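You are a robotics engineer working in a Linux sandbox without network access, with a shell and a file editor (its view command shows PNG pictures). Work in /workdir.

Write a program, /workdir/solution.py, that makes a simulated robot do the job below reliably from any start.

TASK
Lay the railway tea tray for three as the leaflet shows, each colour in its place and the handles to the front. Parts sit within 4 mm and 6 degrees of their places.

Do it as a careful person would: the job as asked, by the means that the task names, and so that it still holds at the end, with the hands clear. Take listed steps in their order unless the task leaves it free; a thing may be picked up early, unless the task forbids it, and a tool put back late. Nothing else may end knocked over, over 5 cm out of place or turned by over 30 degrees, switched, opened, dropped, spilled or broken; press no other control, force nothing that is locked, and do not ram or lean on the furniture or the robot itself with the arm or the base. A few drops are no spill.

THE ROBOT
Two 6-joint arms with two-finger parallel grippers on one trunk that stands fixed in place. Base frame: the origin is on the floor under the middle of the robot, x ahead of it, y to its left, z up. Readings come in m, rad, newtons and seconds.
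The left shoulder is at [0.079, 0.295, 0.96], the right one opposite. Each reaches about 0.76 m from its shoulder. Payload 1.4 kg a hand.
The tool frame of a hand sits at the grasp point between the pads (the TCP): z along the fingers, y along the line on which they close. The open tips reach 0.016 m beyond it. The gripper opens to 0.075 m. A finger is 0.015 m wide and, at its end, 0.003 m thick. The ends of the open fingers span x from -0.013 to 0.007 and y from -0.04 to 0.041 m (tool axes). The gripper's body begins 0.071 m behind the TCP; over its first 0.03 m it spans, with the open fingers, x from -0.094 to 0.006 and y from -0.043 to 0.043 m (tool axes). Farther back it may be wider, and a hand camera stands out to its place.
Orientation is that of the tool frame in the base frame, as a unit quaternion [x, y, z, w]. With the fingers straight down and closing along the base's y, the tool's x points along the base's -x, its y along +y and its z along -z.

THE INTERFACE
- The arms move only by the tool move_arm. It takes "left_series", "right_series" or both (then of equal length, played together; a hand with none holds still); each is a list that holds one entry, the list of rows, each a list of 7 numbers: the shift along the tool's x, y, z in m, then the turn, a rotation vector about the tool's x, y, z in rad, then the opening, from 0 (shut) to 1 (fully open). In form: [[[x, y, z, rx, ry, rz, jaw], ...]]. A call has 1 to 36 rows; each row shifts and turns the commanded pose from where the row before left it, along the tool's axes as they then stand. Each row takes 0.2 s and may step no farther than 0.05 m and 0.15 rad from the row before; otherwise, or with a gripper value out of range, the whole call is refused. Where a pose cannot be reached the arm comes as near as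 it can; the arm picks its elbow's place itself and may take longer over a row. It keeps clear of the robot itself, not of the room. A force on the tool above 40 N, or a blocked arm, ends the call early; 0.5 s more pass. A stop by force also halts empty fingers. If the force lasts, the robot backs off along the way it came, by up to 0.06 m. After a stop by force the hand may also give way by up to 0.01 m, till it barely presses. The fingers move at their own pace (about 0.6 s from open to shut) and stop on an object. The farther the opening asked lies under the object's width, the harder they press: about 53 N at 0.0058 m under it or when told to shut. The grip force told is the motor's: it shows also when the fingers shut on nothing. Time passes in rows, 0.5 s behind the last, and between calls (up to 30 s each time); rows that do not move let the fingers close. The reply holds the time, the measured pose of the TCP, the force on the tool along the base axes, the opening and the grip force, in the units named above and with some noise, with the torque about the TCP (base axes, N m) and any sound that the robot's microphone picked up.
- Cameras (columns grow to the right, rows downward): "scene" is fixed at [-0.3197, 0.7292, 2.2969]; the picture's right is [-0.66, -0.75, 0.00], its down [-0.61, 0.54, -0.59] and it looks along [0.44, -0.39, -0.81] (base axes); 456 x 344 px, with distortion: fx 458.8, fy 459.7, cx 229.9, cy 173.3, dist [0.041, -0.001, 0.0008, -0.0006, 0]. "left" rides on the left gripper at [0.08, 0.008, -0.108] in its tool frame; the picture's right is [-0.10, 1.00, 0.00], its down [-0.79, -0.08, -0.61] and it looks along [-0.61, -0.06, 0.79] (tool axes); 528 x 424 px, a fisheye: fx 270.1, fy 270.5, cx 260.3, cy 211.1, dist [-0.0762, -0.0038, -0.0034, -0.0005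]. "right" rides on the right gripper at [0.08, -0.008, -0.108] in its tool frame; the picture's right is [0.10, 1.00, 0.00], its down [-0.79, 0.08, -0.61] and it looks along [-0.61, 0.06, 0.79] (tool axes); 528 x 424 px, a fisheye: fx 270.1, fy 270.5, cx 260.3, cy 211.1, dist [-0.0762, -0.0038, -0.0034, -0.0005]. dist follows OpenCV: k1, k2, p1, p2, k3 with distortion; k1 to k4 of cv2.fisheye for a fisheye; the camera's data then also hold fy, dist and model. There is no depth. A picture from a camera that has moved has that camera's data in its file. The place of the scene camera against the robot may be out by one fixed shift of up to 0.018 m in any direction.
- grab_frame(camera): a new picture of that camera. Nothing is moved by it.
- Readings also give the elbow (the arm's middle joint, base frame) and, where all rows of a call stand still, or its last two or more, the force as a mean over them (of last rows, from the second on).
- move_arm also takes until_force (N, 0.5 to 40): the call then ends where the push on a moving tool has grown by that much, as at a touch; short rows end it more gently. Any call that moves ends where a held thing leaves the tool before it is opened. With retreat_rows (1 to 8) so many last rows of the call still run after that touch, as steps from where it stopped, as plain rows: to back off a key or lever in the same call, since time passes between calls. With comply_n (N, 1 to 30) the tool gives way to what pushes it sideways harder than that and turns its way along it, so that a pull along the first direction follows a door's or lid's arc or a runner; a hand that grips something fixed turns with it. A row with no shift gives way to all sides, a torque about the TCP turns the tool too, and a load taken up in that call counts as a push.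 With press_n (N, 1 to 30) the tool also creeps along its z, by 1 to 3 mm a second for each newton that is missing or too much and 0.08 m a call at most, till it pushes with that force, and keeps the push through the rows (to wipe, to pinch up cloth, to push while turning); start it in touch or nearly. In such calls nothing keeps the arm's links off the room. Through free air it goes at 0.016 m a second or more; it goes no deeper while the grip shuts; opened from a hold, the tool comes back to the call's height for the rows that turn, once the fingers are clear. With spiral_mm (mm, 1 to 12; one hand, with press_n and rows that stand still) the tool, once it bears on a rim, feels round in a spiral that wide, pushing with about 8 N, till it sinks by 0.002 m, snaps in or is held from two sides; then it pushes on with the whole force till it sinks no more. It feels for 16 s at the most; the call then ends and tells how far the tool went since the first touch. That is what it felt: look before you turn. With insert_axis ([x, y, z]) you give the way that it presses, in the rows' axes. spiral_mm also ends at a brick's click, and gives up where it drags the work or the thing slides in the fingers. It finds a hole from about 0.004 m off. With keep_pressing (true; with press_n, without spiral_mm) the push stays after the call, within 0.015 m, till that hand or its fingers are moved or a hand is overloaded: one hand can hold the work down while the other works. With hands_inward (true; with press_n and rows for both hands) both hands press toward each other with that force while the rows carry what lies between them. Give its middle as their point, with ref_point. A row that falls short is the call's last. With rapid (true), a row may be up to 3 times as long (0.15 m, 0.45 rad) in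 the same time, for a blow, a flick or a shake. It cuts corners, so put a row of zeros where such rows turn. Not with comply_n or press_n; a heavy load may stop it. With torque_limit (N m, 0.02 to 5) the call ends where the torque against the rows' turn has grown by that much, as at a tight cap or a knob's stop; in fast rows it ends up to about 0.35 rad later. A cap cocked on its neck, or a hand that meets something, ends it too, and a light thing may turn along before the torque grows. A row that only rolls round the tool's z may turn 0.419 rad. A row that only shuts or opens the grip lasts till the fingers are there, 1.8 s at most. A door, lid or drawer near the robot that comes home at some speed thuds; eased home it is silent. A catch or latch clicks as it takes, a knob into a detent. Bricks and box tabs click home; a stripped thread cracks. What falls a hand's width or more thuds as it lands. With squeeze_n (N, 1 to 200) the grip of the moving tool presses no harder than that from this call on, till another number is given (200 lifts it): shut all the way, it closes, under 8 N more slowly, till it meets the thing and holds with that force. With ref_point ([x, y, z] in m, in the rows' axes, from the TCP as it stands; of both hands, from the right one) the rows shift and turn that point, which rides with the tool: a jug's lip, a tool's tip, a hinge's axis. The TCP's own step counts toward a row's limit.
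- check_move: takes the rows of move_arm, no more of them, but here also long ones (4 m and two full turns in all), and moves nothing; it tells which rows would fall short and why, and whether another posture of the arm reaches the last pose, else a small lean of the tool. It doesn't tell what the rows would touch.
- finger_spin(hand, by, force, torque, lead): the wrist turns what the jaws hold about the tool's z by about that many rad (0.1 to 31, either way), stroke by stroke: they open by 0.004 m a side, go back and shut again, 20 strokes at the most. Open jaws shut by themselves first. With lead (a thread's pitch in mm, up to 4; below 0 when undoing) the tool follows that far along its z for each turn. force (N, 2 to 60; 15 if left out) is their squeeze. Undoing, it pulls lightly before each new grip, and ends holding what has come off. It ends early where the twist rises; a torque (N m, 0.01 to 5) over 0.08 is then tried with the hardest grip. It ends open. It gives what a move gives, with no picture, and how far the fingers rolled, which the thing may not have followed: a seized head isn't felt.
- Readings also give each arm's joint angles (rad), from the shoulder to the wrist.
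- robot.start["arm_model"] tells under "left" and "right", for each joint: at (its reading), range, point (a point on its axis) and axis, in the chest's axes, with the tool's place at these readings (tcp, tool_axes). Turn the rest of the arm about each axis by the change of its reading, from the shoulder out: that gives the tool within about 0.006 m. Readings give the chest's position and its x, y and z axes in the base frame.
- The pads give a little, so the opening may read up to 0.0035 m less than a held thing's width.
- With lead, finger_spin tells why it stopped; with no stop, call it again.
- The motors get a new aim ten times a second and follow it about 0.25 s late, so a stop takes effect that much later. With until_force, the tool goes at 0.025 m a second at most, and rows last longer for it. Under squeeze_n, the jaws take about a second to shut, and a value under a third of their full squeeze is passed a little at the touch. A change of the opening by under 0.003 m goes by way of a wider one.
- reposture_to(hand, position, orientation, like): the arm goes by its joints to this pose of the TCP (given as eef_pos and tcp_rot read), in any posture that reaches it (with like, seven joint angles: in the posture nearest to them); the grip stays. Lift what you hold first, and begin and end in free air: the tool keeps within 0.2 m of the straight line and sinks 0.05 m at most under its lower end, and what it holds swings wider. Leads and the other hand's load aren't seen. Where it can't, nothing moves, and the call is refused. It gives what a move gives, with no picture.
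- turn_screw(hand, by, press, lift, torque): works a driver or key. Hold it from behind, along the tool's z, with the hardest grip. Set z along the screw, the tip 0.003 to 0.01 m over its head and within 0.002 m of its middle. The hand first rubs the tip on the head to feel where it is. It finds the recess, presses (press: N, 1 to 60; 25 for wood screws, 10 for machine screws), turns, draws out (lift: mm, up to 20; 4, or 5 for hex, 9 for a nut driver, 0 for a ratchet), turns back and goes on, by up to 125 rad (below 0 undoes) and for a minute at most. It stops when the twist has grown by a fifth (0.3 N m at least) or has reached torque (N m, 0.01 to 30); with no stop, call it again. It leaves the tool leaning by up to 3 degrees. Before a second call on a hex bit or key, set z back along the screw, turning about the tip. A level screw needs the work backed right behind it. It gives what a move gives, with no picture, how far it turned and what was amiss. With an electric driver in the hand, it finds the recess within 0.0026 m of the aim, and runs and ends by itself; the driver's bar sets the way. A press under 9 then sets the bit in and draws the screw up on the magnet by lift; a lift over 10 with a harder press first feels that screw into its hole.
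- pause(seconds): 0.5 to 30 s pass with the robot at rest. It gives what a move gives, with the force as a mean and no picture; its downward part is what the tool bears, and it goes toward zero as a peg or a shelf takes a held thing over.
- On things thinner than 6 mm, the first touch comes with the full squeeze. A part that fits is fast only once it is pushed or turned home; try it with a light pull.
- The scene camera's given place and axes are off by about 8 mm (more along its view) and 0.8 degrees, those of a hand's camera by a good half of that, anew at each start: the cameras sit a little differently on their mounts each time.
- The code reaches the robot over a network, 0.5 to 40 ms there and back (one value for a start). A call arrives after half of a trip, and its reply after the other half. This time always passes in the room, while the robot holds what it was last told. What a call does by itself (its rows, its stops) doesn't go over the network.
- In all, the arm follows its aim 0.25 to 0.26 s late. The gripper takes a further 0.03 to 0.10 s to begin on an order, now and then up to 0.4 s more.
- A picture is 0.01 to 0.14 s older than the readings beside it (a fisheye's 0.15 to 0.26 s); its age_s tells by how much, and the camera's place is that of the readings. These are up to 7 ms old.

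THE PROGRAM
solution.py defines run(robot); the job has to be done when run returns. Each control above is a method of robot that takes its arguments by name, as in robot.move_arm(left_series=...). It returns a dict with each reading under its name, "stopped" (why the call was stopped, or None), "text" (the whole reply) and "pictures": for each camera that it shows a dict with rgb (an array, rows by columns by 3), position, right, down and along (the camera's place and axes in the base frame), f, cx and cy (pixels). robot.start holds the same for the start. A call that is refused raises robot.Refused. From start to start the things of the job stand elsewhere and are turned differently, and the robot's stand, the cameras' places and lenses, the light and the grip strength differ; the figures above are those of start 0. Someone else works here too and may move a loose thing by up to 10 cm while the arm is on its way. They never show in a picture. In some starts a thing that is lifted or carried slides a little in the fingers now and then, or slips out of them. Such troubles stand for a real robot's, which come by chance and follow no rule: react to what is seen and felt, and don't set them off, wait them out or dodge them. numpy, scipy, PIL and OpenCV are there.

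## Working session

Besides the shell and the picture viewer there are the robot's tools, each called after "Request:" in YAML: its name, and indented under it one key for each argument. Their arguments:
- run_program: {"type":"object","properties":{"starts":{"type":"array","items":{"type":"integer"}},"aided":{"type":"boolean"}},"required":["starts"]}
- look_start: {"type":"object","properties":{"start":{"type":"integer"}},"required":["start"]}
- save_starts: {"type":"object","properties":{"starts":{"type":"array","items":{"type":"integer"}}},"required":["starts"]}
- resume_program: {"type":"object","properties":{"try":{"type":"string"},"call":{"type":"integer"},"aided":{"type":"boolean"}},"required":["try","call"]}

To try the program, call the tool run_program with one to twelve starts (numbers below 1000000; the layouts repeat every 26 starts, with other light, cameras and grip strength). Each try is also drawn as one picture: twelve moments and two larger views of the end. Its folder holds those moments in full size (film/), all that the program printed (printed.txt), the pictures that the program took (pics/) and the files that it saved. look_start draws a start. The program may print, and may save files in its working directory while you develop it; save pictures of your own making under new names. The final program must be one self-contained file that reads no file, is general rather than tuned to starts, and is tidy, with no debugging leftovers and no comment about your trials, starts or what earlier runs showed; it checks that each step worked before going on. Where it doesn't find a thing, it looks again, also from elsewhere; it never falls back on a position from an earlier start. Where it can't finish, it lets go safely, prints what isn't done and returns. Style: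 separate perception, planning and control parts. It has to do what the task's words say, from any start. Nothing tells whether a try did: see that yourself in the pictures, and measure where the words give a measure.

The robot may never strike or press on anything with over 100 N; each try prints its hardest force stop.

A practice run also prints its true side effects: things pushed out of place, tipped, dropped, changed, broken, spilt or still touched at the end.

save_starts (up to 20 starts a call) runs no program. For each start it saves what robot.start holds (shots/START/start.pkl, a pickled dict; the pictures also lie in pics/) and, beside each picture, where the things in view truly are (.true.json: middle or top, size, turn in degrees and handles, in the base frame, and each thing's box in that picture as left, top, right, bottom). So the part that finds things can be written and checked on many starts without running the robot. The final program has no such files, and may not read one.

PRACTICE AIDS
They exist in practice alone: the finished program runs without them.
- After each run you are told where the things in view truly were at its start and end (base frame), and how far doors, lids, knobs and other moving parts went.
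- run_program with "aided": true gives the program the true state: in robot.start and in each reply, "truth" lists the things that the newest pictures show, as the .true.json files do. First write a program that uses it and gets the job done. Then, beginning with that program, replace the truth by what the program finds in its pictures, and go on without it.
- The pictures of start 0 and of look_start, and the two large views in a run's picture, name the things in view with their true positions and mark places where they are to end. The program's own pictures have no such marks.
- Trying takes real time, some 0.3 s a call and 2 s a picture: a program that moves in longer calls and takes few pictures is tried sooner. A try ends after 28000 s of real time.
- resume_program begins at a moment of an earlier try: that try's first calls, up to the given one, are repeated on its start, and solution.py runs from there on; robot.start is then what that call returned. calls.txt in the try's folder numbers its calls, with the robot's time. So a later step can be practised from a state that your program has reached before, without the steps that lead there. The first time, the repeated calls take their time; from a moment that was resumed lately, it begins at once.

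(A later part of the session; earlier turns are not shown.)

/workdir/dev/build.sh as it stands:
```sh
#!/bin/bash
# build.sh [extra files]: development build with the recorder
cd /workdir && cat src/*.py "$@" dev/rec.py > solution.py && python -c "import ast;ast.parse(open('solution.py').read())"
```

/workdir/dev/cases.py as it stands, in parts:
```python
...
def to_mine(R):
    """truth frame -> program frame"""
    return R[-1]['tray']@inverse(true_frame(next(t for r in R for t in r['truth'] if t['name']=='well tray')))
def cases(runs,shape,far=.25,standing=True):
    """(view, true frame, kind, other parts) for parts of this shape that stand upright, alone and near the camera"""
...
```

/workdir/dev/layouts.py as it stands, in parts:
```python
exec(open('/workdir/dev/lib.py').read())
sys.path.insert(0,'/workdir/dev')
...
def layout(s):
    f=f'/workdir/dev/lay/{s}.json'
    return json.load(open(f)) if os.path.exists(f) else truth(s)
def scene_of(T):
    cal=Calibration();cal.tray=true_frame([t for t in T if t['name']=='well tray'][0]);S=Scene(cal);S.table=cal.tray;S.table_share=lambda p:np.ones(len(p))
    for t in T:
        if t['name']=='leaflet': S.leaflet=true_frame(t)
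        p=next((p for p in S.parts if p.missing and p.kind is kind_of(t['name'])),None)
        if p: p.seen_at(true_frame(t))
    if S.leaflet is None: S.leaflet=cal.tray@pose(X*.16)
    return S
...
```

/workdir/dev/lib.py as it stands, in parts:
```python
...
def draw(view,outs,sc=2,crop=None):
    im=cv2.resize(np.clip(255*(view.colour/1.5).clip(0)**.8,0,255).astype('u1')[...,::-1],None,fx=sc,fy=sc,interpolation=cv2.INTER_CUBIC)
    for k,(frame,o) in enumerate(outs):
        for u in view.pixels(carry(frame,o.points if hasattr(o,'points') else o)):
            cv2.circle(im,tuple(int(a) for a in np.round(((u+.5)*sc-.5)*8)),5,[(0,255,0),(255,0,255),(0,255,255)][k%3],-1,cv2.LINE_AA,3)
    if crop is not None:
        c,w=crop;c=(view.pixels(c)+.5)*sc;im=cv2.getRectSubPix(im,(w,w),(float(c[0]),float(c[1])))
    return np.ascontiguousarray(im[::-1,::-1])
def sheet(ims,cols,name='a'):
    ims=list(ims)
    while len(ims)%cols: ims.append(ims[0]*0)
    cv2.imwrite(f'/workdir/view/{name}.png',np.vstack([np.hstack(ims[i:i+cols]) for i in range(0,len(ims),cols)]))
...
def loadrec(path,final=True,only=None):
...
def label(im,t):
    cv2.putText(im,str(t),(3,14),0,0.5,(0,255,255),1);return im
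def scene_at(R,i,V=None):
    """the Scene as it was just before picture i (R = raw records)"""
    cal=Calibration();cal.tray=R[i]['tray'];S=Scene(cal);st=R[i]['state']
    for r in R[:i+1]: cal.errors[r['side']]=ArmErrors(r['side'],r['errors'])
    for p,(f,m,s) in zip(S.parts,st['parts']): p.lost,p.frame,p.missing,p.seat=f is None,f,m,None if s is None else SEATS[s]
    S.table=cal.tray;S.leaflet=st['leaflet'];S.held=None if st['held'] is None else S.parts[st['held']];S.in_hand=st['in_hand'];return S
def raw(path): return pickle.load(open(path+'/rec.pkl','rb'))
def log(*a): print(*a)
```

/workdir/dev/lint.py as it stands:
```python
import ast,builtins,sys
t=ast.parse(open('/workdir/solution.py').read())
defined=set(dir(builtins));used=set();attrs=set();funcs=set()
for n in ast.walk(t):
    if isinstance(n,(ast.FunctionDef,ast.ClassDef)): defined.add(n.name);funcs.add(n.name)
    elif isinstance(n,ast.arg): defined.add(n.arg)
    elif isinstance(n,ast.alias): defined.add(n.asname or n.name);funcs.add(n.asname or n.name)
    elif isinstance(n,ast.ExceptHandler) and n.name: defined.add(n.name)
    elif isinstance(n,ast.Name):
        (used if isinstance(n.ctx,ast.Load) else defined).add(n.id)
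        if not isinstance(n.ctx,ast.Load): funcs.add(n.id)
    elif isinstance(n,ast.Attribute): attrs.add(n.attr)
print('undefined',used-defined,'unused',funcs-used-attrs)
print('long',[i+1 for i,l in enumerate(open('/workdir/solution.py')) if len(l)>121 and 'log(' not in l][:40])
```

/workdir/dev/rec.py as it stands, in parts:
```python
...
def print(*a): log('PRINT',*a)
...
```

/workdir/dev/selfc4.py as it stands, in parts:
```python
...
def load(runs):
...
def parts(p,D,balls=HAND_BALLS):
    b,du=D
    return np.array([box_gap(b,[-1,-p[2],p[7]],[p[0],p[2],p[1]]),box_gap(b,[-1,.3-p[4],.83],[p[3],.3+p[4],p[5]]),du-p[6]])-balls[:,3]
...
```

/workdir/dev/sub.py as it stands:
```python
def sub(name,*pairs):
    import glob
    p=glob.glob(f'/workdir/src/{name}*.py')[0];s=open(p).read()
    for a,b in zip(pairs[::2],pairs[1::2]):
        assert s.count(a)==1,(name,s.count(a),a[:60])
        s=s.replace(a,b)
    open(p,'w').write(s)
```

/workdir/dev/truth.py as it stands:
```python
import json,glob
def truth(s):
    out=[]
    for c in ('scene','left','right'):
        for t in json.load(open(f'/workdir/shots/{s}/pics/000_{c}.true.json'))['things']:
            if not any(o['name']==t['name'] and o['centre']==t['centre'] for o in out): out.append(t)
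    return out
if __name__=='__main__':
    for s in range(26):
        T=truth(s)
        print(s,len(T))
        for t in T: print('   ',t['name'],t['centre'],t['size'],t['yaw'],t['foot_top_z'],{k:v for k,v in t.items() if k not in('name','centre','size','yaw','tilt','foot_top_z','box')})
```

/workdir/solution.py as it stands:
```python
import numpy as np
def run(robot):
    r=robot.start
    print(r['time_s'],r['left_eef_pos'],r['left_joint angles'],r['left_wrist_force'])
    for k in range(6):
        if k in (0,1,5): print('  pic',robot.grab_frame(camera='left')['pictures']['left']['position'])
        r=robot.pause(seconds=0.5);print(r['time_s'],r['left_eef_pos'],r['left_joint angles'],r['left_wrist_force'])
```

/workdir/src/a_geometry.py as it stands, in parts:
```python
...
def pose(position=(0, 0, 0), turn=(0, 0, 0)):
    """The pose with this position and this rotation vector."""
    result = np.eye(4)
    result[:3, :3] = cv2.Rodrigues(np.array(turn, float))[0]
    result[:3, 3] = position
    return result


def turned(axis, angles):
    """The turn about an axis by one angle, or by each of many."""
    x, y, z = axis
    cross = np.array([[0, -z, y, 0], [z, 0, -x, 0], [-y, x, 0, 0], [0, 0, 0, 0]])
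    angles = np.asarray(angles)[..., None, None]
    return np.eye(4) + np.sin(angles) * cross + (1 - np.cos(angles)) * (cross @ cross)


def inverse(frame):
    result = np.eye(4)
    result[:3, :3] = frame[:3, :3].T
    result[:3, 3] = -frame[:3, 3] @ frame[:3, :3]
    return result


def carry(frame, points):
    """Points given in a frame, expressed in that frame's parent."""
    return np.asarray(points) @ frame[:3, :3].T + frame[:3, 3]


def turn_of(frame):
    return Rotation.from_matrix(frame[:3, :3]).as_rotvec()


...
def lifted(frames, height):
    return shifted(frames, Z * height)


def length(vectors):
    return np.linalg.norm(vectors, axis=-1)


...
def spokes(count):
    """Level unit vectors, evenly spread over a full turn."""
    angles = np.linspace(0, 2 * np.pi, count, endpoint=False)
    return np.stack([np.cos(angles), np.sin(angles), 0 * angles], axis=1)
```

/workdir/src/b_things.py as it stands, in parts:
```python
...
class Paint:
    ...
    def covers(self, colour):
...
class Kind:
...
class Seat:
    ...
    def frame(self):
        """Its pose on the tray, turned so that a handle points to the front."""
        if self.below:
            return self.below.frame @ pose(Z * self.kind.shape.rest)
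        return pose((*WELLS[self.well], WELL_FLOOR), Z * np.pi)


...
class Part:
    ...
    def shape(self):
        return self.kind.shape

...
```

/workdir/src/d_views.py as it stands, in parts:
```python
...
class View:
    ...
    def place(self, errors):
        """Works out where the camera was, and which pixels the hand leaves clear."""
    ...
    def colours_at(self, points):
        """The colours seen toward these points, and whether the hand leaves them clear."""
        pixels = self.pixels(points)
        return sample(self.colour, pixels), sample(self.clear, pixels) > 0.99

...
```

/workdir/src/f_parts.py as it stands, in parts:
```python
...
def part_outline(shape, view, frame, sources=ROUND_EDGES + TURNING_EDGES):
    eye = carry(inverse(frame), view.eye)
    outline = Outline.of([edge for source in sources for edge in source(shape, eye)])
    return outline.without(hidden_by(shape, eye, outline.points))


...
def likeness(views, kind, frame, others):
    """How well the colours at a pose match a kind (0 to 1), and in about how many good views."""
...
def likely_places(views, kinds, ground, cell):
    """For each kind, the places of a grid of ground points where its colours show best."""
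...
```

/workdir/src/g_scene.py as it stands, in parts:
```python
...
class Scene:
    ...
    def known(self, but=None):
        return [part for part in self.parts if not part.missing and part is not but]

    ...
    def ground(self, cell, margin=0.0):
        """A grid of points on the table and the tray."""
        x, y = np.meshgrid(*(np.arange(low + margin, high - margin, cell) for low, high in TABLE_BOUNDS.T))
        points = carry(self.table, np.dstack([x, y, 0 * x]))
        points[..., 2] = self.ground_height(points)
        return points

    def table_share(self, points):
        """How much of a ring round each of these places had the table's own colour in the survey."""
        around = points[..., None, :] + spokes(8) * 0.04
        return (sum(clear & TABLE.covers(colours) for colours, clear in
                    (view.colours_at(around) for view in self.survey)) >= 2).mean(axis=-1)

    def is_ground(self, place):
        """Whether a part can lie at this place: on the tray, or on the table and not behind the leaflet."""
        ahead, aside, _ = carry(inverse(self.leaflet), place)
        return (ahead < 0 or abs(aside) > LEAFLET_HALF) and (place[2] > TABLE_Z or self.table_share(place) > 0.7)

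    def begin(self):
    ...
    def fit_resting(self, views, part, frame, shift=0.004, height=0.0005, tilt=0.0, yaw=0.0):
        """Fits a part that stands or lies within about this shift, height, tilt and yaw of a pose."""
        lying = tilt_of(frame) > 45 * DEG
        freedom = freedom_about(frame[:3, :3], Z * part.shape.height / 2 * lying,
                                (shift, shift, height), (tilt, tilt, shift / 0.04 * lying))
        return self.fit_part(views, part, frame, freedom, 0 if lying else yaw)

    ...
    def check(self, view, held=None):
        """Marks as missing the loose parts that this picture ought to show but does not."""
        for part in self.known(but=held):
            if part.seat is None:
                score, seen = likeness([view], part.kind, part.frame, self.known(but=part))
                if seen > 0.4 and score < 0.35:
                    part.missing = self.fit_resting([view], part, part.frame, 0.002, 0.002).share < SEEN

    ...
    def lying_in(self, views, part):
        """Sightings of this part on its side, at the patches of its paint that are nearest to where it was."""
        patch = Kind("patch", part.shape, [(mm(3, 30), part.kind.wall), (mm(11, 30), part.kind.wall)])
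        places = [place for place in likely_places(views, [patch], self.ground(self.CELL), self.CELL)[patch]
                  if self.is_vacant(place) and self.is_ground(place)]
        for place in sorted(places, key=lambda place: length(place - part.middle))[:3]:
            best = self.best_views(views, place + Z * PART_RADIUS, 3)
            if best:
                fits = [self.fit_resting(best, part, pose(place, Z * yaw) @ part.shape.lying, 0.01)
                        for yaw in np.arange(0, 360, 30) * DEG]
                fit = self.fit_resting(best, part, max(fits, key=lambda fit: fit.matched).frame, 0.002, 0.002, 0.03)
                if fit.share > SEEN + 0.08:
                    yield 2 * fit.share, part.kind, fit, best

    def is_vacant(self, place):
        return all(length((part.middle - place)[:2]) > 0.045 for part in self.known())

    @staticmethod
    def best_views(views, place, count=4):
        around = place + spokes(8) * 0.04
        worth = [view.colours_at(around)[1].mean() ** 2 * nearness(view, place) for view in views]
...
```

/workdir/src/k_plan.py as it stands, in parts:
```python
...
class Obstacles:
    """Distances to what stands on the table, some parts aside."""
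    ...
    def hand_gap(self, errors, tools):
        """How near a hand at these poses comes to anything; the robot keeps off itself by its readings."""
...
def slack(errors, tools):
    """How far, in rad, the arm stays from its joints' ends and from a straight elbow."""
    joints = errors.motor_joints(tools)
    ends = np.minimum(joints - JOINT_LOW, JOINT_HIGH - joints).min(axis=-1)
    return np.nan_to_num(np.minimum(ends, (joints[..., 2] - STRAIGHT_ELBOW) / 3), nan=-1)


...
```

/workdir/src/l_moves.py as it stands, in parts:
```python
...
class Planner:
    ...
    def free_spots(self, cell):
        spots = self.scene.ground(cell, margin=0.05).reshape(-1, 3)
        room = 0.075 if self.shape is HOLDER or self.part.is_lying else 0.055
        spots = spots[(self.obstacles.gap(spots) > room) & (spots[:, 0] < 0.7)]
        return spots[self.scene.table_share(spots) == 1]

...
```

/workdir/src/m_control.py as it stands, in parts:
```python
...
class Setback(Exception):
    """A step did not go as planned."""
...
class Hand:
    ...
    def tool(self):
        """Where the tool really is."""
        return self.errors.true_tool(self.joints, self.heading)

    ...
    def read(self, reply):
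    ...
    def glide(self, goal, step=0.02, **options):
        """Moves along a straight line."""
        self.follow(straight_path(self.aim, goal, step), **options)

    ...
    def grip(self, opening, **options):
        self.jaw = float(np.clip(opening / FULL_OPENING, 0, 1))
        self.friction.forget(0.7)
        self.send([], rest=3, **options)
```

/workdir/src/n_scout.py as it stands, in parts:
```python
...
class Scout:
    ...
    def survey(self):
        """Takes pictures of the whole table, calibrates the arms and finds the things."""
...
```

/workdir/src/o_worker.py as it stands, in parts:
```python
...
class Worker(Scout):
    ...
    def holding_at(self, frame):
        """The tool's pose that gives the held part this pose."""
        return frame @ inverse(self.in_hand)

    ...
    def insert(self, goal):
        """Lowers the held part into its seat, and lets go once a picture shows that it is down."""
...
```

View /workdir/view/a.png

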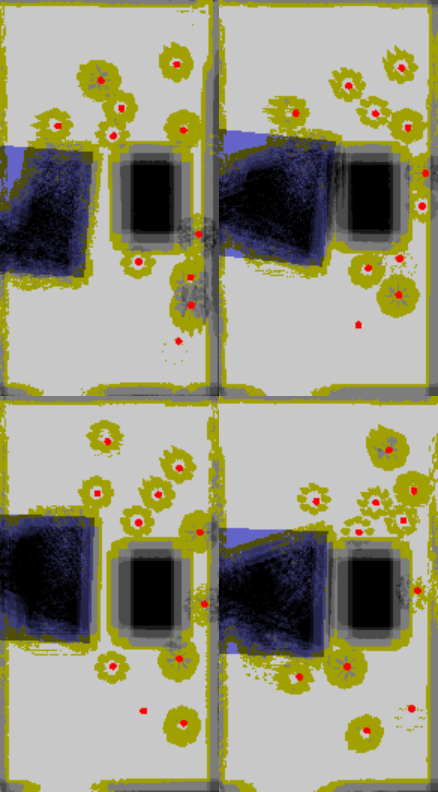

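```bash
cd /workdir && python - <<'E'
import sys;sys.path.insert(0,'/workdir/dev')
from sub import sub
sub('g_','''    def table_share(self, points):
        """How much of a ring round each of these places had the table's own colour in the survey."""
        around = points[..., None, :] + spokes(8) * 0.04
        return (sum(clear & TABLE.covers(colours) for colours, clear in
                    (view.colours_at(around) for view in self.survey)) >= 2).mean(axis=-1)

    def is_ground(self, place):
        """Whether a part can lie at this place: on the tray, or on the table and not behind the leaflet."""
        ahead, aside, _ = carry(inverse(self.leaflet), place)
        return (ahead < 0 or abs(aside) > LEAFLET_HALF) and (place[2] > TABLE_Z or self.table_share(place) > 0.7)
''','''    def is_table(self, points):
        """Whether the survey showed the table's own colour all round these places."""
        around = points[:, None] + spokes(8) * 0.04
        return (sum(clear & TABLE.covers(colours) for colours, clear in
                    (view.colours_at(around) for view in self.survey)) >= 2).all(axis=1)
''','''        places = [place for place in likely_places(views, [patch], self.ground(self.CELL), self.CELL)[patch]
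                  if self.is_vacant(place) and self.is_ground(place)]
''','''        band = Kind("band", part.shape, [((0.008, 0.8 * part.shape.height), part.kind.wall)])
        places = filter(self.is_vacant, likely_places(views, [patch], self.ground(self.CELL, 0.02), self.CELL)[patch])
''','''                if fit.share > SEEN + 0.08:
                    yield 2 * fit.share, part.kind, fit, best
''','''                score, _ = likeness(best, band, fit.frame, self.known())
                log('lying?', part.kind.name, place * 1e3, 'share %.2f colour %.2f' % (fit.share, score))
                if score > 0.3 and fit.share > SEEN:
                    yield score / 2 + fit.share, part.kind, fit, best
''','''    def is_vacant(self, place):
        return all(''','''    def is_vacant(self, place):
        if self.leaflet is not None:
            behind, aside, _ = carry(inverse(self.leaflet), place)
            if behind > 0 and abs(aside) < LEAFLET_HALF:
                return False
        return all(''')
sub('l_','spots[self.scene.table_share(spots) == 1]','spots[self.scene.is_table(spots)]')
E
sed -i 's/S.table_share=lambda p:np.ones(len(p))/S.is_table=lambda p:np.ones(len(p),bool)/' dev/layouts.py
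cat > dev/topple.py <<'E'


# ---- practice harness: tips a part over the first time that it is lifted ----
TOPPLE=(GLASS,INFUSER)
_take=Worker.take;_done=set();_dice=np.random.default_rng(3)
def _take2(self,transfer):
    _take(self,transfer);part=self.held;hand=self.hand
    if part.shape in TOPPLE and part not in _done:
        _done.add(part);O=Obstacles(self.scene,[part])
        for k in range(60):
            a=_dice.uniform(0,6.28);d=turned(Z,a)[:3,0];o=self.origin[:3,3]
            f=pose(o+Z*.024,np.cross(Z,d)*44*DEG)@pose(-o)@self.origin;tools=np.array([self.holding_at(lifted(f,h)) for h in (.1,.05,0)])
            if slack(hand.errors,tools).min()>.06 and O.hand_gap(hand.errors,tools).min()>.012 and O.gap(np.array([o+d*x+Z*.02 for x in (.04,.08,.11)])).min()>.04:
                log('PRINT harness tips',part.kind.name,'toward %d'%(a/DEG))
                hand.glide(tools[0]);hand.glide(tools[2],rest=2);part.frame=f
                hand.grip(FULL_OPENING);raise Setback('harness')
Worker.take=_take2
E
bash dev/build.sh dev/topple.py && python dev/lint.py | head -1
cat > /tmp/a.py <<'E'
exec(open('/workdir/dev/t_held.py').read().split("if __name")[0])
def test(run,items,k):
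    R=raw(run);V=loadrec(run,False,items);S=scene_at(R,items[-1]);p=S.parts[k];p.missing=True
    print(items,len(list(S.lying_in([V[i] for i in items],p))))
R=raw('runs/016_start4');k=[j for j in (5,6,7) if R[118]['state']['parts'][j][1]][0]
for it in ([116],[116,117],[117,118],[118,119,120]): test('runs/016_start4',it,k)
test('runs/018_start4',[114,115],7)
for s in range(26):
    S=scene_of(layout(s));P=S.known();S.parts=[]
    if any(t['name']=='leaflet' for t in layout(s)) and not all(S.is_vacant(p.middle) for p in P): print('behind',s)
E
python /tmp/a.py
```

```text
undefined set() unused {'_', '__getattr__'}
[116] 0
lying? glass [ 434.3  -328.85  740.  ] share 0.50 colour 0.87
[116, 117] 1
lying? glass [ 478.27 -360.89  740.  ] share 0.63 colour 0.78
[117, 118] 1
lying? glass [ 426.31 -308.84  740.  ] share 0.53 colour 0.86
lying? glass [ 478.27 -360.89  740.  ] share 0.52 colour 0.86
[118, 119, 120] 2
lying? glass [755.22 170.49 740.  ] share 0.24 colour 0.53
[114, 115] 0Traceback (most recent call last):
  File "/tmp/a.py", line 9, in <module>
    S=scene_of(layout(s));P=S.known();S.parts=[]
  File "<string>", line 14, in scene_of
IndexError: list index out of range
```

Request:
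run_program:
  starts: [6,7,8,9]
  aided: true

```text
start 6: the program ran to its end; ended at 2108 s after 1433 calls; force stops 0; side effects: none; picture: runs/020_start6/film.png
truly, at the start (base frame, m): silver glass holder middle [0.282, 0.105, 0.768], turned -159.0 degrees; tea glass middle [0.632, 0.463, 0.786], turned 166.0 degrees; green tea infuser middle [0.395, 0.365, 0.773], turned 78.0 degrees; brass glass holder middle [0.288, -0.018, 0.768], turned -118.0 degrees; tea glass middle [0.489, 0.352, 0.786], turned -17.0 degrees; black tea infuser middle [0.597, -0.231, 0.773], turned -142.0 degrees; copper glass holder middle [0.348, -0.3, 0.768], turned -154.0 degrees; tea glass middle [0.499, -0.353, 0.786], turned -121.0 degrees; red tea infuser middle [0.596, 0.204, 0.773], turned -153.0 degrees; sugar pot middle [0.495, -0.228, 0.766], turned -88.0 degrees; sugar pot lid middle [0.337, 0.26, 0.756], turned -137.0 degrees; well tray middle [0.47, 0.0, 0.753], turned -90.0 degrees
truly, at the end (base frame, m): silver glass holder middle [0.43, 0.091, 0.778], turned -90.0 degrees; tea glass middle [0.444, 0.001, 0.805], turned -178.0 degrees; green tea infuser middle [0.444, 0.093, 0.828], turned -35.0 degrees; brass glass holder middle [0.43, 0.0, 0.778], turned -89.0 degrees; tea glass middle [0.444, 0.092, 0.805], turned -34.0 degrees; black tea infuser middle [0.515, -0.169, 0.764], turned 100.0 degrees; copper glass holder middle [0.43, -0.091, 0.778], turned -90.0 degrees; tea glass middle [0.445, -0.092, 0.805], turned -66.0 degrees; red tea infuser middle [0.445, -0.092, 0.828], turned -152.0 degrees; sugar pot middle [0.522, -0.047, 0.776], turned -68.0 degrees; sugar pot lid middle [0.523, -0.047, 0.81], turned -146.0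 degrees

start 7: the program ran to its end; ended at 2057 s after 1338 calls; force stops 0; side effects: none; picture: runs/020_start7/film.png
truly, at the start (base frame, m): silver glass holder middle [0.354, -0.161, 0.768], turned -9.0 degrees; tea glass middle [0.366, 0.034, 0.786], turned 64.0 degrees; green tea infuser middle [0.567, 0.472, 0.773], turned -45.0 degrees; brass glass holder middle [0.399, 0.301, 0.768], turned -97.0 degrees; tea glass middle [0.642, 0.339, 0.786], turned -33.0 degrees; black tea infuser middle [0.752, -0.397, 0.773], turned -166.0 degrees; copper glass holder middle [0.332, -0.279, 0.768], turned -169.0 degrees; tea glass middle [0.478, -0.241, 0.786], turned 61.0 degrees; red tea infuser middle [0.433, 0.451, 0.773], turned 145.0 degrees; sugar pot middle [0.426, -0.336, 0.766], turned -56.0 degrees; sugar pot lid middle [0.42, 0.195, 0.756], turned -6.0 degrees; well tray middle [0.52, 0.0, 0.753], turned -90.0 degrees
truly, at the end (base frame, m): silver glass holder middle [0.48, 0.091, 0.778], turned -90.0 degrees; tea glass middle [0.494, -0.09, 0.805], turned 157.0 degrees; green tea infuser middle [0.494, 0.093, 0.828], turned -95.0 degrees; brass glass holder middle [0.48, -0.001, 0.778], turned -90.0 degrees; tea glass middle [0.494, 0.0, 0.805], turned -124.0 degrees; black tea infuser middle [0.73, -0.414, 0.764], turned 167.0 degrees; copper glass holder middle [0.48, -0.092, 0.778], turned -90.0 degrees; tea glass middle [0.494, 0.093, 0.805], turned 91.0 degrees; red tea infuser middle [0.494, -0.091, 0.828], turned 85.0 degrees; sugar pot middle [0.572, -0.045, 0.776], turned -4.0 degrees; sugar pot lid middle [0.572, -0.044, 0.81], turned -16.0 degrees

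start 8: the program ran to its end; ended at 2420 s after 1642 calls; force stops 0; side effects: none; picture: runs/020_start8/film.png
truly, at the start (base frame, m): silver glass holder middle [0.47, -0.234, 0.768], turned -104.0 degrees; tea glass middle [0.358, -0.023, 0.786], turned -18.0 degrees; green tea infuser middle [0.381, 0.256, 0.773], turned -117.0 degrees; brass glass holder middle [0.494, 0.249, 0.768], turned -11.0 degrees; tea glass middle [0.423, 0.507, 0.786], turned -95.0 degrees; black tea infuser middle [0.585, -0.293, 0.773], turned 28.0 degrees; copper glass holder middle [0.386, -0.33, 0.768], turned -95.0 degrees; tea glass middle [0.437, -0.422, 0.786], turned -148.0 degrees; red tea infuser middle [0.54, 0.511, 0.773], turned 173.0 degrees; sugar pot middle [0.544, -0.39, 0.766], turned -124.0 degrees; sugar pot lid middle [0.375, 0.371, 0.756], turned 88.0 degrees
truly, at the end (base frame, m): silver glass holder middle [0.48, 0.091, 0.778], turned -90.0 degrees; tea glass middle [0.494, 0.091, 0.805], turned -11.0 degrees; green tea infuser middle [0.493, 0.092, 0.828], turned 144.0 degrees; brass glass holder middle [0.48, 0.0, 0.778], turned -90.0 degrees; tea glass middle [0.494, 0.0, 0.805], turned -24.0 degrees; black tea infuser middle [0.493, 0.001, 0.828], turned 68.0 degrees; copper glass holder middle [0.48, -0.092, 0.778], turned -90.0 degrees; tea glass middle [0.494, -0.092, 0.805], turned 91.0 degrees; red tea infuser middle [0.495, -0.092, 0.828], turned -42.0 degrees; sugar pot middle [0.572, -0.046, 0.776], turned -74.0 degrees; sugar pot lid middle [0.35, 0.316, 0.756], turned -149.0 degrees

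start 9: the program ran to its end; ended at 1947 s after 1204 calls; force stops 0; side effects: none; picture: runs/020_start9/film.png
truly, at the start (base frame, m): silver glass holder middle [0.334, -0.26, 0.768], turned -141.0 degrees; tea glass middle [0.569, 0.489, 0.786], turned -51.0 degrees; green tea infuser middle [0.428, 0.251, 0.773], turned 116.0 degrees; brass glass holder middle [0.294, 0.051, 0.768], turned 42.0 degrees; tea glass middle [0.591, 0.342, 0.786], turned 44.0 degrees; black tea infuser middle [0.455, -0.245, 0.773], turned -130.0 degrees; copper glass holder middle [0.288, -0.08, 0.768], turned 162.0 degrees; tea glass middle [0.582, -0.23, 0.786], turned -21.0 degrees; red tea infuser middle [0.35, 0.346, 0.773], turned 120.0 degrees; sugar pot middle [0.492, -0.364, 0.766], turned 170.0 degrees; sugar pot lid middle [0.536, 0.24, 0.756], turned -105.0 degrees
truly, at the end (base frame, m): silver glass holder middle [0.43, 0.093, 0.778], turned -90.0 degrees; tea glass middle [0.443, 0.092, 0.805], turned -111.0 degrees; green tea infuser middle [0.443, 0.092, 0.828], turned -61.0 degrees; brass glass holder middle [0.43, 0.0, 0.778], turned -90.0 degrees; tea glass middle [0.445, 0.0, 0.805], turned 152.0 degrees; black tea infuser middle [0.444, 0.001, 0.828], turned 37.0 degrees; copper glass holder middle [0.43, -0.091, 0.778], turned -89.0 degrees; tea glass middle [0.444, -0.091, 0.805], turned -63.0 degrees; red tea infuser middle [0.444, -0.092, 0.828], turned 70.0 degrees; sugar pot middle [0.523, -0.046, 0.776], turned -150.0 degrees; sugar pot lid middle [0.523, -0.047, 0.81], turned -174.0 degrees
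```

```bash
cd /workdir; cat > dev/story.sh <<'E'
#!/bin/bash
# story.sh run: the run's events in short
grep "PRINT\|=====\|found.*tilt" $1/log.txt | awk 'NR>11' | sed -E 's/^\[ *[0-9]+ #[0-9]+ v([0-9]+)\] /\1 /; s/PRINT (Setback: )?/!/; s/ \([a-z]+ well\)//; s/===== //; s/ cost [0-9.]+//; s/(True|False) \[[^]]*\] \[[^]]*\]/\1/; s/ is no longer where it was./ gone/; s/stopped in row [0-9]+ \([a-z]+ hand\): //; s/the held thing left the tool./SLIP/; s/found ([a-z]+)[a-z ]* \[[^]]*\] tilt/found \1/; s/ (infuser|holder)//g; s/ (l)eft lean| (r)ight lean/ \1\2/; s/ True//; s/ False/ relay/; s/share //; s/ +$//; s/the //' | grep -v '!harness\.' | tr '\n' '|'; echo
E
chmod +x dev/story.sh; for s in 9 8; do echo "-- $s"; dev/story.sh runs/020_start$s; done
```

```text
-- 9
23 sugar pot r 30|34 lid l 30|45 silver r 30|54 brass r 20|65 copper l 30|74 glass l 30|79 !harness tips glass toward 264|79 glass l 30|93 found glass 86 0.93|93 glass r 30|98 !harness tips glass toward 224|98 glass r 30|99 !glass gone|101 found glass 87 0.79|101 glass l -60 relay  LYING|107 !glass gone|113 found glass 86 0.75|113 glass l 66 relay  LYING|120 glass r 20|131 found green 78 0.75|131 glass r 20 relay black|135 !SLIP|137 found black 80 0.74|137 glass r -36 relay  LYING|144 glass r 20|153 green l 66 relay  LYING|158 !harness tips green toward 196|158 green l 54 relay  LYING|159 !green gone|161 found green 78 0.77|161 green l 96 relay  LYING|162 !green gone|164 found green 76 0.77|164 green l 96 relay  LYING|165 !green gone|167 found green 77 0.77|167 green l 96 relay  LYING|168 !green gone|170 found green 78 0.69|170 green l 96 relay  LYING|171 !green gone|173 found green 77 0.68|173 green l 96 relay  LYING|174 !green gone|176 found green 77 0.72|176 green l 96 relay  LYING|177 !green gone|179 found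 green 77 0.70|179 green l 96 relay  LYING|180 !green gone|182 found green 78 0.65|182 green l 96 relay  LYING|183 !green gone|185 found green 78 0.63|185 green l 96 relay  LYING|186 !green gone|188 found green 77 0.74|188 green l 96 relay  LYING|189 !green gone|191 found green 78 0.65|191 black r -30 relay  LYING|196 !harness tips black toward 18|196 black r 30|197 !green gone|199 found black 80 0.74|199 found green 78 0.45|199 black r 48 relay  LYING|200 !black gone|202 found black 80 0.76|202 black r 48 relay  LYING|203 !black gone|205 found black 80 0.76|205 black r 48 relay  LYING|206 !black gone|208 found black 80 0.78|208 black r 48 relay  LYING|209 !black gone|211 found black 80 0.74|211 black r 48 relay  LYING|212 !black gone|214 found black 80 0.73|214 black r 48 relay  LYING|215 !black gone|217 found black 80 0.76|217 black r 48 relay  LYING|218 !black gone|220 found black 80 0.74|220 black r 48 relay  LYING|221 !black gone|223 found black 80 0.75|223 black r 48 relay  LYING|224 !black gone|226 found black 80 0.75|226 black r 48 relay  LYING|227 !black gone|229 found black 80 0.76|229 red l 30|230 !green gone|232 found green 78 0.70|232 red l 30|250 green l 96 relay  LYING|257 green l 60 relay  LYING|264 green l 20|289 found black 79 0.50|289 black l -30 relay  LYING|290 !black gone|292 found black 79 0.48|292 black r 96 relay  LYING|293 !black gone|295 found black 80 0.77|295 black r 48 relay  LYING|302 black r 30|315 !The tray is laid.|
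-- 8
23 sugar pot r 30|32 lid l 38|38 !a pose is out of left arm's reach.|40 lid l 38|44 !SLIP|68 !no lid is seen within reach.|87 !no lid is seen within reach.|106 !no lid is seen within reach.|106 silver r 38|115 brass l 30|124 copper r 30|133 glass l 20|138 !harness tips glass toward 288|138 glass l 20|156 found glass 87 0.85|156 glass r 30|161 !harness tips glass toward 204|161 glass r 30|162 !glass gone|164 found glass 87 0.73|164 glass l 72 relay  LYING|171 glass l 30|172 !glass gone|174 found glass 87 0.69|174 glass l 30|185 found glass 87 0.57|185 glass r 66 relay  LYING|186 !glass is turned otherwise than expected.|186 glass r 72 relay  LYING|187 !glass is turned otherwise than expected.|187 glass r 72 relay  LYING|190 !fingers did not close on the glass.|190 glass r 102 relay  LYING|193 !fingers did not close on the glass.|193 glass r 120 relay  LYING|196 !glass gone|198 found glass 87 0.68|198 glass r -54 relay  LYING|202 !SLIP|204 found glass 88 0.73|204 glass r -84 relay  LYING|211 glass r -36 relay  LYING|218 glass r 20|227 green l 20|232 !harness tips green toward 74|232 green l 20|233 !green gone|235 found green 77 0.86|235 green l 90 relay  LYING|236 !green gone|238 found green 78 0.83|238 green l 84 relay  LYING|239 !green gone|241 found green 79 0.87|241 green l 90 relay  LYING|242 !green gone|244 found green 79 0.84|244 green l 90 relay  LYING|245 !green gone|247 found green 78 0.82|247 green l 90 relay  LYING|248 !green gone|250 found green 78 0.86|250 green l 90 relay  LYING|251 !green gone|253 found green 78 0.87|253 green l 84 relay  LYING|254 !green gone|256 found green 78 0.86|256 green l 84 relay  LYING|257 !green gone|259 found green 78 0.87|259 green l 84 relay  LYING|260 !green gone|262 found green 78 0.87|262 green l 84 relay  LYING|263 !green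 gone|265 found green 78 0.87|265 black r 30|279 red l 38|284 !harness tips red toward 123|284 !SLIP|286 found red 80 0.82|286 red l 54 relay  LYING|293 red l 38|310 found green 80 0.89|325 !no lid is seen within reach.|344 !no lid is seen within reach.|363 !no lid is seen within reach.|363 green l 96 relay  LYING|370 green l 60 relay  LYING|377 green l 30|409 !no lid is seen within reach.|428 !no lid is seen within reach.|447 !no lid is seen within reach.|451 !Not in place: lid.|
```

```bash
cd /workdir && cat > dev/tr.py <<'E'
# tr.py run name a b: truth of a thing in these views, when it changes
import pickle,sys
R=pickle.load(open(sys.argv[1]+'/rec.pkl','rb'));last=None
for i in range(int(sys.argv[3]),min(len(R),int(sys.argv[4]))):
    x=[(*[round(c*1e3) for c in t['centre']],int(t['yaw']),t['tilt']) for t in R[i]['truth'] if sys.argv[2] in t['name'] and abs(t['centre'][2]-.805)>.0005]
    if x and x!=last: print(i,'t%d'%R[i]['t'],*x,end=' | ');last=x
print()
E
python dev/tr.py runs/020_start8 green 232 250; python dev/tr.py runs/020_start8 lid 32 50; python dev/tr.py runs/020_start8 "tea glass" 184 200; grep " v3[5-9]\]" runs/020_start8/log.txt | cut -c1-140; grep " v23[5-9]\]" runs/020_start8/log.txt | cut -c1-140; cat dev/crop.py
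```

```text
232 t1289 (381, 258, 922, -117, 0) | 233 t1301 (491, 173, 764, -105, 79) | 
32 t166 (375, 371, 756, 88, 0) | 36 t192 (376, 371, 756, 88, 0) | 37 t196 (374, 370, 906, 88, 0) | 38 t202 (555, -33, 906, 48, 1) | 39 t209 (375, 371, 909, 88, 0) | 40 t213 (370, 371, 767, 88, 1) | 41 t225 (376, 370, 756, 88, 0) | 44 t241 (377, 370, 757, 88, 0) | 45 t252 (350, 315, 756, -152, 137) | 
184 t995 (373, -378, 765, -67, 87) | 191 t1054 (374, -382, 765, -70, 87) | 194 t1080 (372, -383, 765, -75, 87) | 
[ 187 #128 v35] aim [-0.3 -0.6 -0.1] share 0.76 turn 0.0
[ 192 #130 v35] opening 16.8 [0.4 0.2 0.7] [ 0.3  0.3 -0.5]
[ 193 #132 v36] held [14.8  0.  27. ] change [0.4 0.1 0.7] axis [-0.1  0.2] share 0.74
[ 196 #135 v37] held [14.7  0.1 27.1] change [ 0.1  0.1 -0. ] axis [0.1 0.3] share 0.81
[ 202 #138 v38] held [14.7  0.2 27.2] change [ 0.1  0.  -0.1] axis [0. 0.] share 0.86
[ 202 #138 v38] PRINT Setback: a pose is out of the left arm's reach.
[ 210 #142 v39] held [14.6  0.2 27.3] change [ 0.1 -0.   0. ] axis [-0.2 -0.1] share 0.81
[1311 #904 v235] lying? green infuser [463.1 174.3 740. ] share 0.85 colour 0.72
[1311 #904 v235] lying? green infuser [531.1 186.1 740. ] share 0.86 colour 0.72
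[1311 #904 v235] lying? green infuser [535.8 634.1 740. ] share 0.31 colour 0.86
[1311 #904 v235] found green infuser [498.5 172.1 765.5] tilt 77 share 0.86
[1311 #904 v235] ===== green infuser (left well) left lean 90 cost 10.2 False [466.2 170.9] [357.5 405.9]  LYING
[1320 #907 v236] aim [-1.9 -2.9 -1.2] share 0.21 turn -0.0
[1320 #907 v236] PRINT Setback: the green infuser is no longer where it was.
[1322 #908 v236] missing green infuser
[1328 #914 v238] lying? green infuser [463.1 174.3 740. ] share 0.83 colour 1.00
[1328 #914 v238] lying? green infuser [527.1 158.2 740. ] share 0.82 colour 1.00
[1328 #914 v238] lying? green infuser [627.8 634.  740. ] share 0.16 colour 0.65
[1328 #914 v238] found green infuser [496.7 172.1 767.4] tilt 78 share 0.83
[1328 #914 v238] ===== green infuser (left well) left lean 84 cost 10.2 False [464.3 171.4] [357.5 405.9]  LYING
[1338 #917 v239] aim [-2.2 -2.7 -0.1] share 0.16 turn -0.0
[1338 #917 v239] PRINT Setback: the green infuser is no longer where it was.
[1340 #918 v239] missing green infuser
# crop.py run part:view...: plain crops
exec(open('/workdir/dev/lib.py').read())
run=sys.argv[1];R=raw(run);ims=[];items=[tuple(map(int,a.split(':'))) for a in sys.argv[2:]];V=loadrec(run,False,[i for k,i in items])
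for k,i in items:
    p=scene_at(R,min(i+1,len(R)-1)).parts[k];v=V[i]
    d=length(v.eye-p.middle);ims.append(label(draw(v,[],d*13,(p.middle-Z*.004,480)),i))
sheet(ims,3 if len(ims)>2 else len(ims))
```

```bash
cd /workdir && cat > dev/full.py <<'E'
# full.py run:view[:part]...: whole pictures with a part's outline as believed before the picture
exec(open('/workdir/dev/lib.py').read())
ims=[]
for a in sys.argv[1:]:
    run,i,*k=a.split(':');run='runs/'+run;i=int(i);R=raw(run);v=loadrec(run,False,[i])[i];S=scene_at(R,i)
    ims.append(label(draw(v,[(p.frame,part_outline(p.shape,v,p.frame)) for p in [S.parts[int(j)] for j in k]],.9),a))
sheet(ims,min(3,len(ims)))
E
python dev/full.py 020_start8:235 020_start8:236:8 020_start9:200:9 020_start8:45 020_start8:46 020_start8:190:7;  grep " v4[0-5]\]" runs/020_start8/log.txt | cut -c1-140; grep " v18[6-9]\]\| v19[0-6]\]" runs/020_start8/log.txt | cut -c1-120
```

```text
[ 213 #145 v40] held [14.5  0.2 27.5] change [ 0.2  0.1 -0.1] axis [0.7 0.3] share 0.81
[ 222 #150 v40] ===== lid (back well) left lean 38 cost 2.6 True [384.7 370.1] [578.6 -48.3]  
[ 225 #153 v41] aim [ 0.2 -0.5  0.3] share 0.99 turn 0.0
[ 231 #157 v42] aim [-0.6  1.3 -1. ] share 0.91 turn -0.0
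[ 235 #161 v43] aim [ 0.1  0.2 -0.7] share 0.86 turn -0.0
[ 240 #163 v43] opening 16.5 [0.3 0.5 0.2] [0.6 0.7 0.4]
[ 241 #165 v44] held [15.2  0.1 27.3] change [ 0.1  0.1 -0.3] axis [-0.2 -0.1] share 0.86
[ 244 #166 v44] REPLY stopped in row 10 (left hand): the held thing left the tool; the commanded pose is now the measured one ['stopped in r
[ 244 #166 v44] PRINT Setback: stopped in row 10 (left hand): the held thing left the tool.
[ 248 #169 v44] missing lid
[1012 #696 v186] aim [-10.7   7.7  -0.5] share 0.41 turn -0.7
[1012 #696 v186] PRINT Setback: the glass is turned otherwise than expected.
[1014 #697 v186] ===== glass (right well) right lean 72 cost 7.1 False [ 330.9 -401.5] [ 456.4 -261.7]  LYING
[1019 #700 v187] aim [-3.4 11.5 -0.2] share 0.45 turn -0.8
[1019 #700 v187] PRINT Setback: the glass is turned otherwise than expected.
[1021 #701 v187] ===== glass (right well) right lean 72 cost 7.9 False [ 327.6 -390. ] [ 456.4 -261.7]  LYING
[1026 #704 v188] aim [-0.8  0.4  1.3] share 0.45 turn -0.0
[1032 #708 v189] aim [ 2.9  2.  -1.7] share 0.41 turn -0.0
[1038 #713 v190] aim [ 1.3  0.2 -3.9] share 0.46 turn -0.0
[1042 #715 v190] opening 48.2 [ 0.7 -0.   0.8] [ 2.6 -0.2 -0.7]
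[1042 #715 v190] PRINT Setback: the fingers did not close on the glass.
[1047 #718 v190] ===== glass (right well) right lean 102 cost 8.6 False [ 330.9 -387.3] [ 356.4 -307.4]  LYING
[1054 #721 v191] aim [ 0.3 -7.1  0.1] share 0.46 turn 0.1
[1060 #725 v192] aim [-2.6  3.  -0.1] share 0.42 turn -0.2
[1064 #729 v193] aim [-1.   0.9 -2.2] share 0.41 turn -0.0
[1068 #731 v193] opening 46.9 [-0.5  0.4 -0.9] [-1.1  0.1 -2.8]
[1068 #731 v193] PRINT Setback: the fingers did not close on the glass.
[1074 #734 v193] ===== glass (right well) right lean 120 cost 9.7 False [ 327.6 -390.6] [ 333.5 -221.9]  LYING
[1080 #737 v194] aim [-4.4 -0.9 -0.5] share 0.42 turn -0.1
[1085 #741 v195] aim [ 1.9  5.7 -0. ] share 0.38 turn -0.2
[1090 #745 v196] aim [1.  1.8 0.6] share 0.30 turn -0.1
[1090 #745 v196] PRINT Setback: the glass is no longer where it was.
[1092 #746 v196] missing glass
```

View /workdir/view/a.png

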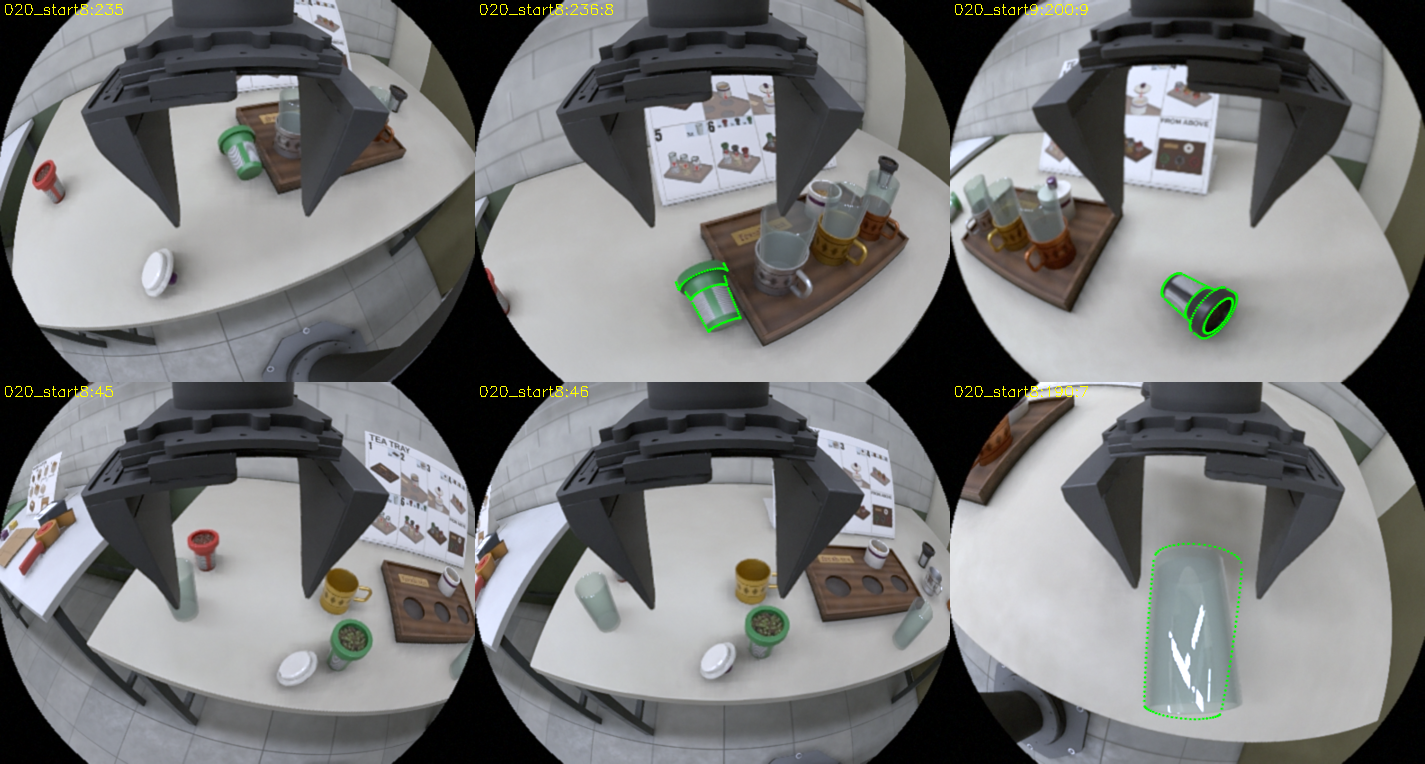

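```bash
cd /workdir && cat > /tmp/a.py <<'E'
exec(open('/workdir/dev/t_held.py').read().split("if __name")[0])
for run,i,k in (('runs/020_start8',236,8),('runs/020_start9',200,9)):
    R=raw(run);v=loadrec(run,False,[i])[i];S=scene_at(R,i);p=S.parts[k]
    for a in ((.004,.002,.01),(.002,.002,.03),(.001,.0005,0)):
        f=S.fit_resting([v],p,p.frame,*a);print(a,f.share,f.shown,(f.frame-p.frame)[:3,3]*1e3,turn_of(inverse(p.frame)@f.frame)/DEG)
    print([(q.kind.name,q.middle) for q in S.known() if length(q.middle-p.middle)<.08],likeness([v],p.kind,p.frame,S.known(p)))
run='runs/020_start8';R=raw(run);M=to_mine(R);V=loadrec(run,False,[45,46,47,235])
for i in (45,46,47,235):
    c,ok=V[i].colours_at(carry(M,[.35,.315,.765])+spokes(8)*.01);l=np.log(c+.02);print(i,ok.sum(),(l[:,0]-l[:,1]).mean(),(l[:,2]-l[:,1]).mean(),c.mean())
for c in cases(sorted(glob.glob('runs/018_*')),LID,.3)[::2]:
    col,ok=c[0].colours_at(carry(c[1],spokes(12)*.02+Z*.013));col=np.median(col,0);l=np.log(col+.02);print('%.2f %.2f %.2f'%(l[0]-l[1],l[2]-l[1],col.mean()),end=' | ')
E
python /tmp/a.py
```

```text
(0.004, 0.002, 0.01) 0.9095584569229687 125 [-0.57  0.07  1.29] [ 0.53  0.17 -0.12]
(0.002, 0.002, 0.03) 0.904 125 [-0.76  0.14  1.56] [ 0.63  0.52 -0.09]
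(0.001, 0.0005, 0) 0.912 125 [ 0.03 -0.03  0.37] [ 0.59  0.   -0.13]
[('green infuser', array([0.5 , 0.17, 0.77]))] (np.float64(0.9296542688873675), np.float64(1.6038643636363767))
(0.004, 0.002, 0.01) 0.7670155334041161 210 [-0.07 -0.41  0.03] [ 0.01 -0.02 -0.  ]
(0.002, 0.002, 0.03) 0.7639940306134422 210 [-0.04 -0.41 -0.01] [ 0.01 -0.02 -0.  ]
(0.001, 0.0005, 0) 0.7639340651442946 210 [-0.01 -0.41  0.  ] [ 0.02 -0.   -0.  ]
[('black infuser', array([ 0.42, -0.28,  0.76]))] (np.float64(0.9301256615501741), np.float64(1.6900000000000002))
45 8 -0.017110605 0.057568382 1.1141256
46 8 -0.0196134 0.066713005 1.1452074
47 0 0.0 0.0 0.0
235 8 -0.018272331 0.056172587 1.1158354
-0.02 0.05 0.98 | -0.02 0.05 1.00 | -0.02 0.05 1.04 | -0.01 0.05 0.96 | -0.01 0.06 0.93 | -0.01 0.04 0.70 | -0.01 0.04 0.90 | -0.00 0.04 0.65 | -0.01 0.05 0.97 | 
```

```bash
cd /workdir && cat > /tmp/a.py <<'E'
exec(open('/workdir/dev/t_held.py').read().split("if __name")[0])
for run,i,k in (('runs/020_start8',236,8),('runs/020_start9',200,9)):
    R=raw(run);v=loadrec(run,False,[i])[i];S=scene_at(R,i);p=S.parts[k];S.check(v);print(p.missing,p.frame.round(3).tolist(),np.linalg.det(p.frame))
    f=S.fit_resting([v],p,p.frame,.004,.002,.01,np.pi);print(f.share,(f.frame-p.frame)[:3,3]*1e3)
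E
python /tmp/a.py; grep " v200\]\| v199\]" runs/020_start9/log.txt | cut -c1-140; diff <(cat src/*.py) solution.py | head -20; grep -n "def fit_resting" -A8 solution.py
```

```text
False [[0.217, -0.036, 0.976, 0.466], [0.008, 0.999, 0.035, 0.171], [-0.976, -0.0, 0.217, 0.758], [0.0, 0.0, 0.0, 1.0]] 1.0000000000000007
0.9095584569229687 [-0.57  0.07  1.29]
False [[-0.102, 0.805, -0.584, 0.444], [-0.14, -0.593, -0.793, -0.254], [-0.985, 0.001, 0.173, 0.756], [0.0, 0.0, 0.0, 1.0]] 0.9999999999999999
0.7670155334041161 [-0.07 -0.41  0.03]
[1262 #784 v199] lying? green infuser [445.6 286.7 740. ] share 0.45 colour 0.94
[1262 #784 v199] lying? black infuser [ 423.5 -293.4  740. ] share 0.74 colour 0.69
[1262 #784 v199] lying? black infuser [ 375.  -133.5  740. ] share 0.26 colour 0.48
[1262 #784 v199] lying? black infuser [526.5  23.  757. ] share 0.35 colour 0.50
[1262 #784 v199] found black infuser [ 425.  -280.3  761.7] tilt 80 share 0.74
[1262 #784 v199] found green infuser [425.7 305.9 764.4] tilt 78 share 0.45
[1262 #784 v199] ===== black infuser (middle well) right lean 48 cost 5.8 False [ 444.3 -254. ] [ 455.4 -257.3]  LYING
[1274 #787 v200] aim [7.6 1.5 5. ] share 0.11 turn -1.4
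[1274 #787 v200] PRINT Setback: the black infuser is no longer where it was.
[1276 #788 v200] missing black infuser
2039a2040,2094
> 
> 
> # ---- practice harness: tips a part over the first time that it is lifted ----
> TOPPLE=(GLASS,INFUSER)
> _take=Worker.take;_done=set();_dice=np.random.default_rng(3)
> def _take2(self,transfer):
>     _take(self,transfer);part=self.held;hand=self.hand
>     if part.shape in TOPPLE and part not in _done:
>         _done.add(part);O=Obstacles(self.scene,[part])
>         for k in range(60):
>             a=_dice.uniform(0,6.28);d=turned(Z,a)[:3,0];o=self.origin[:3,3]
>             f=pose(o+Z*.024,np.cross(Z,d)*44*DEG)@pose(-o)@self.origin;tools=np.array([self.holding_at(lifted(f,h)) for h in (.1,.05,0)])
>             if slack(hand.errors,tools).min()>.06 and O.hand_gap(hand.errors,tools).min()>.012 and O.gap(np.array([o+d*x+Z*.02 for x in (.04,.08,.11)])).min()>.04:
>                 log('PRINT harness tips',part.kind.name,'toward %d'%(a/DEG))
>                 hand.glide(tools[0]);hand.glide(tools[2],rest=2);part.frame=f
>                 hand.grip(FULL_OPENING);raise Setback('harness')
> Worker.take=_take2
> 
> 
990:    def fit_resting(self, views, part, frame, shift=0.004, height=0.0005, tilt=0.0, yaw=0.0):
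991-        """Fits a part that stands or lies within about this shift, height, tilt and yaw of a pose."""
992-        lying = tilt_of(frame) > 45 * DEG
993-        freedom = freedom_about(frame[:3, :3], Z * part.shape.height / 2 * lying,
994-                                (shift, shift, height), (tilt, tilt, shift / 0.04 * lying))
995-        return self.fit_part(views, part, frame, freedom, 0 if lying else yaw)
996-
997-    def fit_held(self, view, part, in_hand):
998-        """Fits a part that may have slid or swung between the fingers; a greater move needs a better match."""
```

```bash
cd /workdir && for s in 6 7; do echo "-- $s"; dev/story.sh runs/020_start$s | tr '|' '\n' | grep -v "gone\|found" | cut -d' ' -f2- | uniq -c | sed -E 's/^ +1 //; s/^ +//' | tr '\n' '|'; python dev/tr.py runs/020_start$s black 100 500; done
```

```text
-- 6
sugar pot r 30|lid l 30|silver l 20|brass l 20|copper r 20|glass l 20|!harness tips glass toward 85|23 glass l 20|glass r 20|red l 30|!harness tips red toward 74|11 red l 30|glass l 20|glass l 38|!harness tips glass toward 283|glass l 38|10 glass l 66 relay  LYING|green l 20|!SLIP|green l 20|!SLIP|green l 20|!harness tips green toward 284|green l 20|8 green l 66 relay  LYING|red l 30|glass l 60 relay  LYING|glass l 20|green l 66 relay  LYING|green l 20|black r 30|!harness tips black toward 254|black r 30|10 black r -30 relay  LYING|!Not in place: black.||100 t533 (597, -231, 773, -142, 0) | 350 t1855 (597, -230, 773, -142, 0) | 351 t1858 (596, -232, 926, -142, 0) | 352 t1871 (515, -169, 764, 100, 79) | 
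-- 7
2 sugar pot r 30|lid r 38|silver r 30 relay|silver l 20|brass l 20|copper r 20|glass l 20|!harness tips glass toward 85|glass l 20|glass r 38|glass r 30|glass l 38|!harness tips glass toward 270|10 glass l 38|12 glass l 46|green l 30|glass l 38|glass l -36 relay  LYING|glass r 30|black r 54|!harness tips black toward 254|black r 54|6 black r 54 relay  LYING|black r 30|3 black r 54 relay  LYING|red l 38|3 !no black is seen within reach.|!Not in place: black.||100 t553 (752, -397, 773, -166, 0) | 227 t1240 (752, -396, 773, -166, 0) | 228 t1244 (732, -394, 920, -166, 0) | 229 t1257 (730, -414, 764, 167, 79) | 
```

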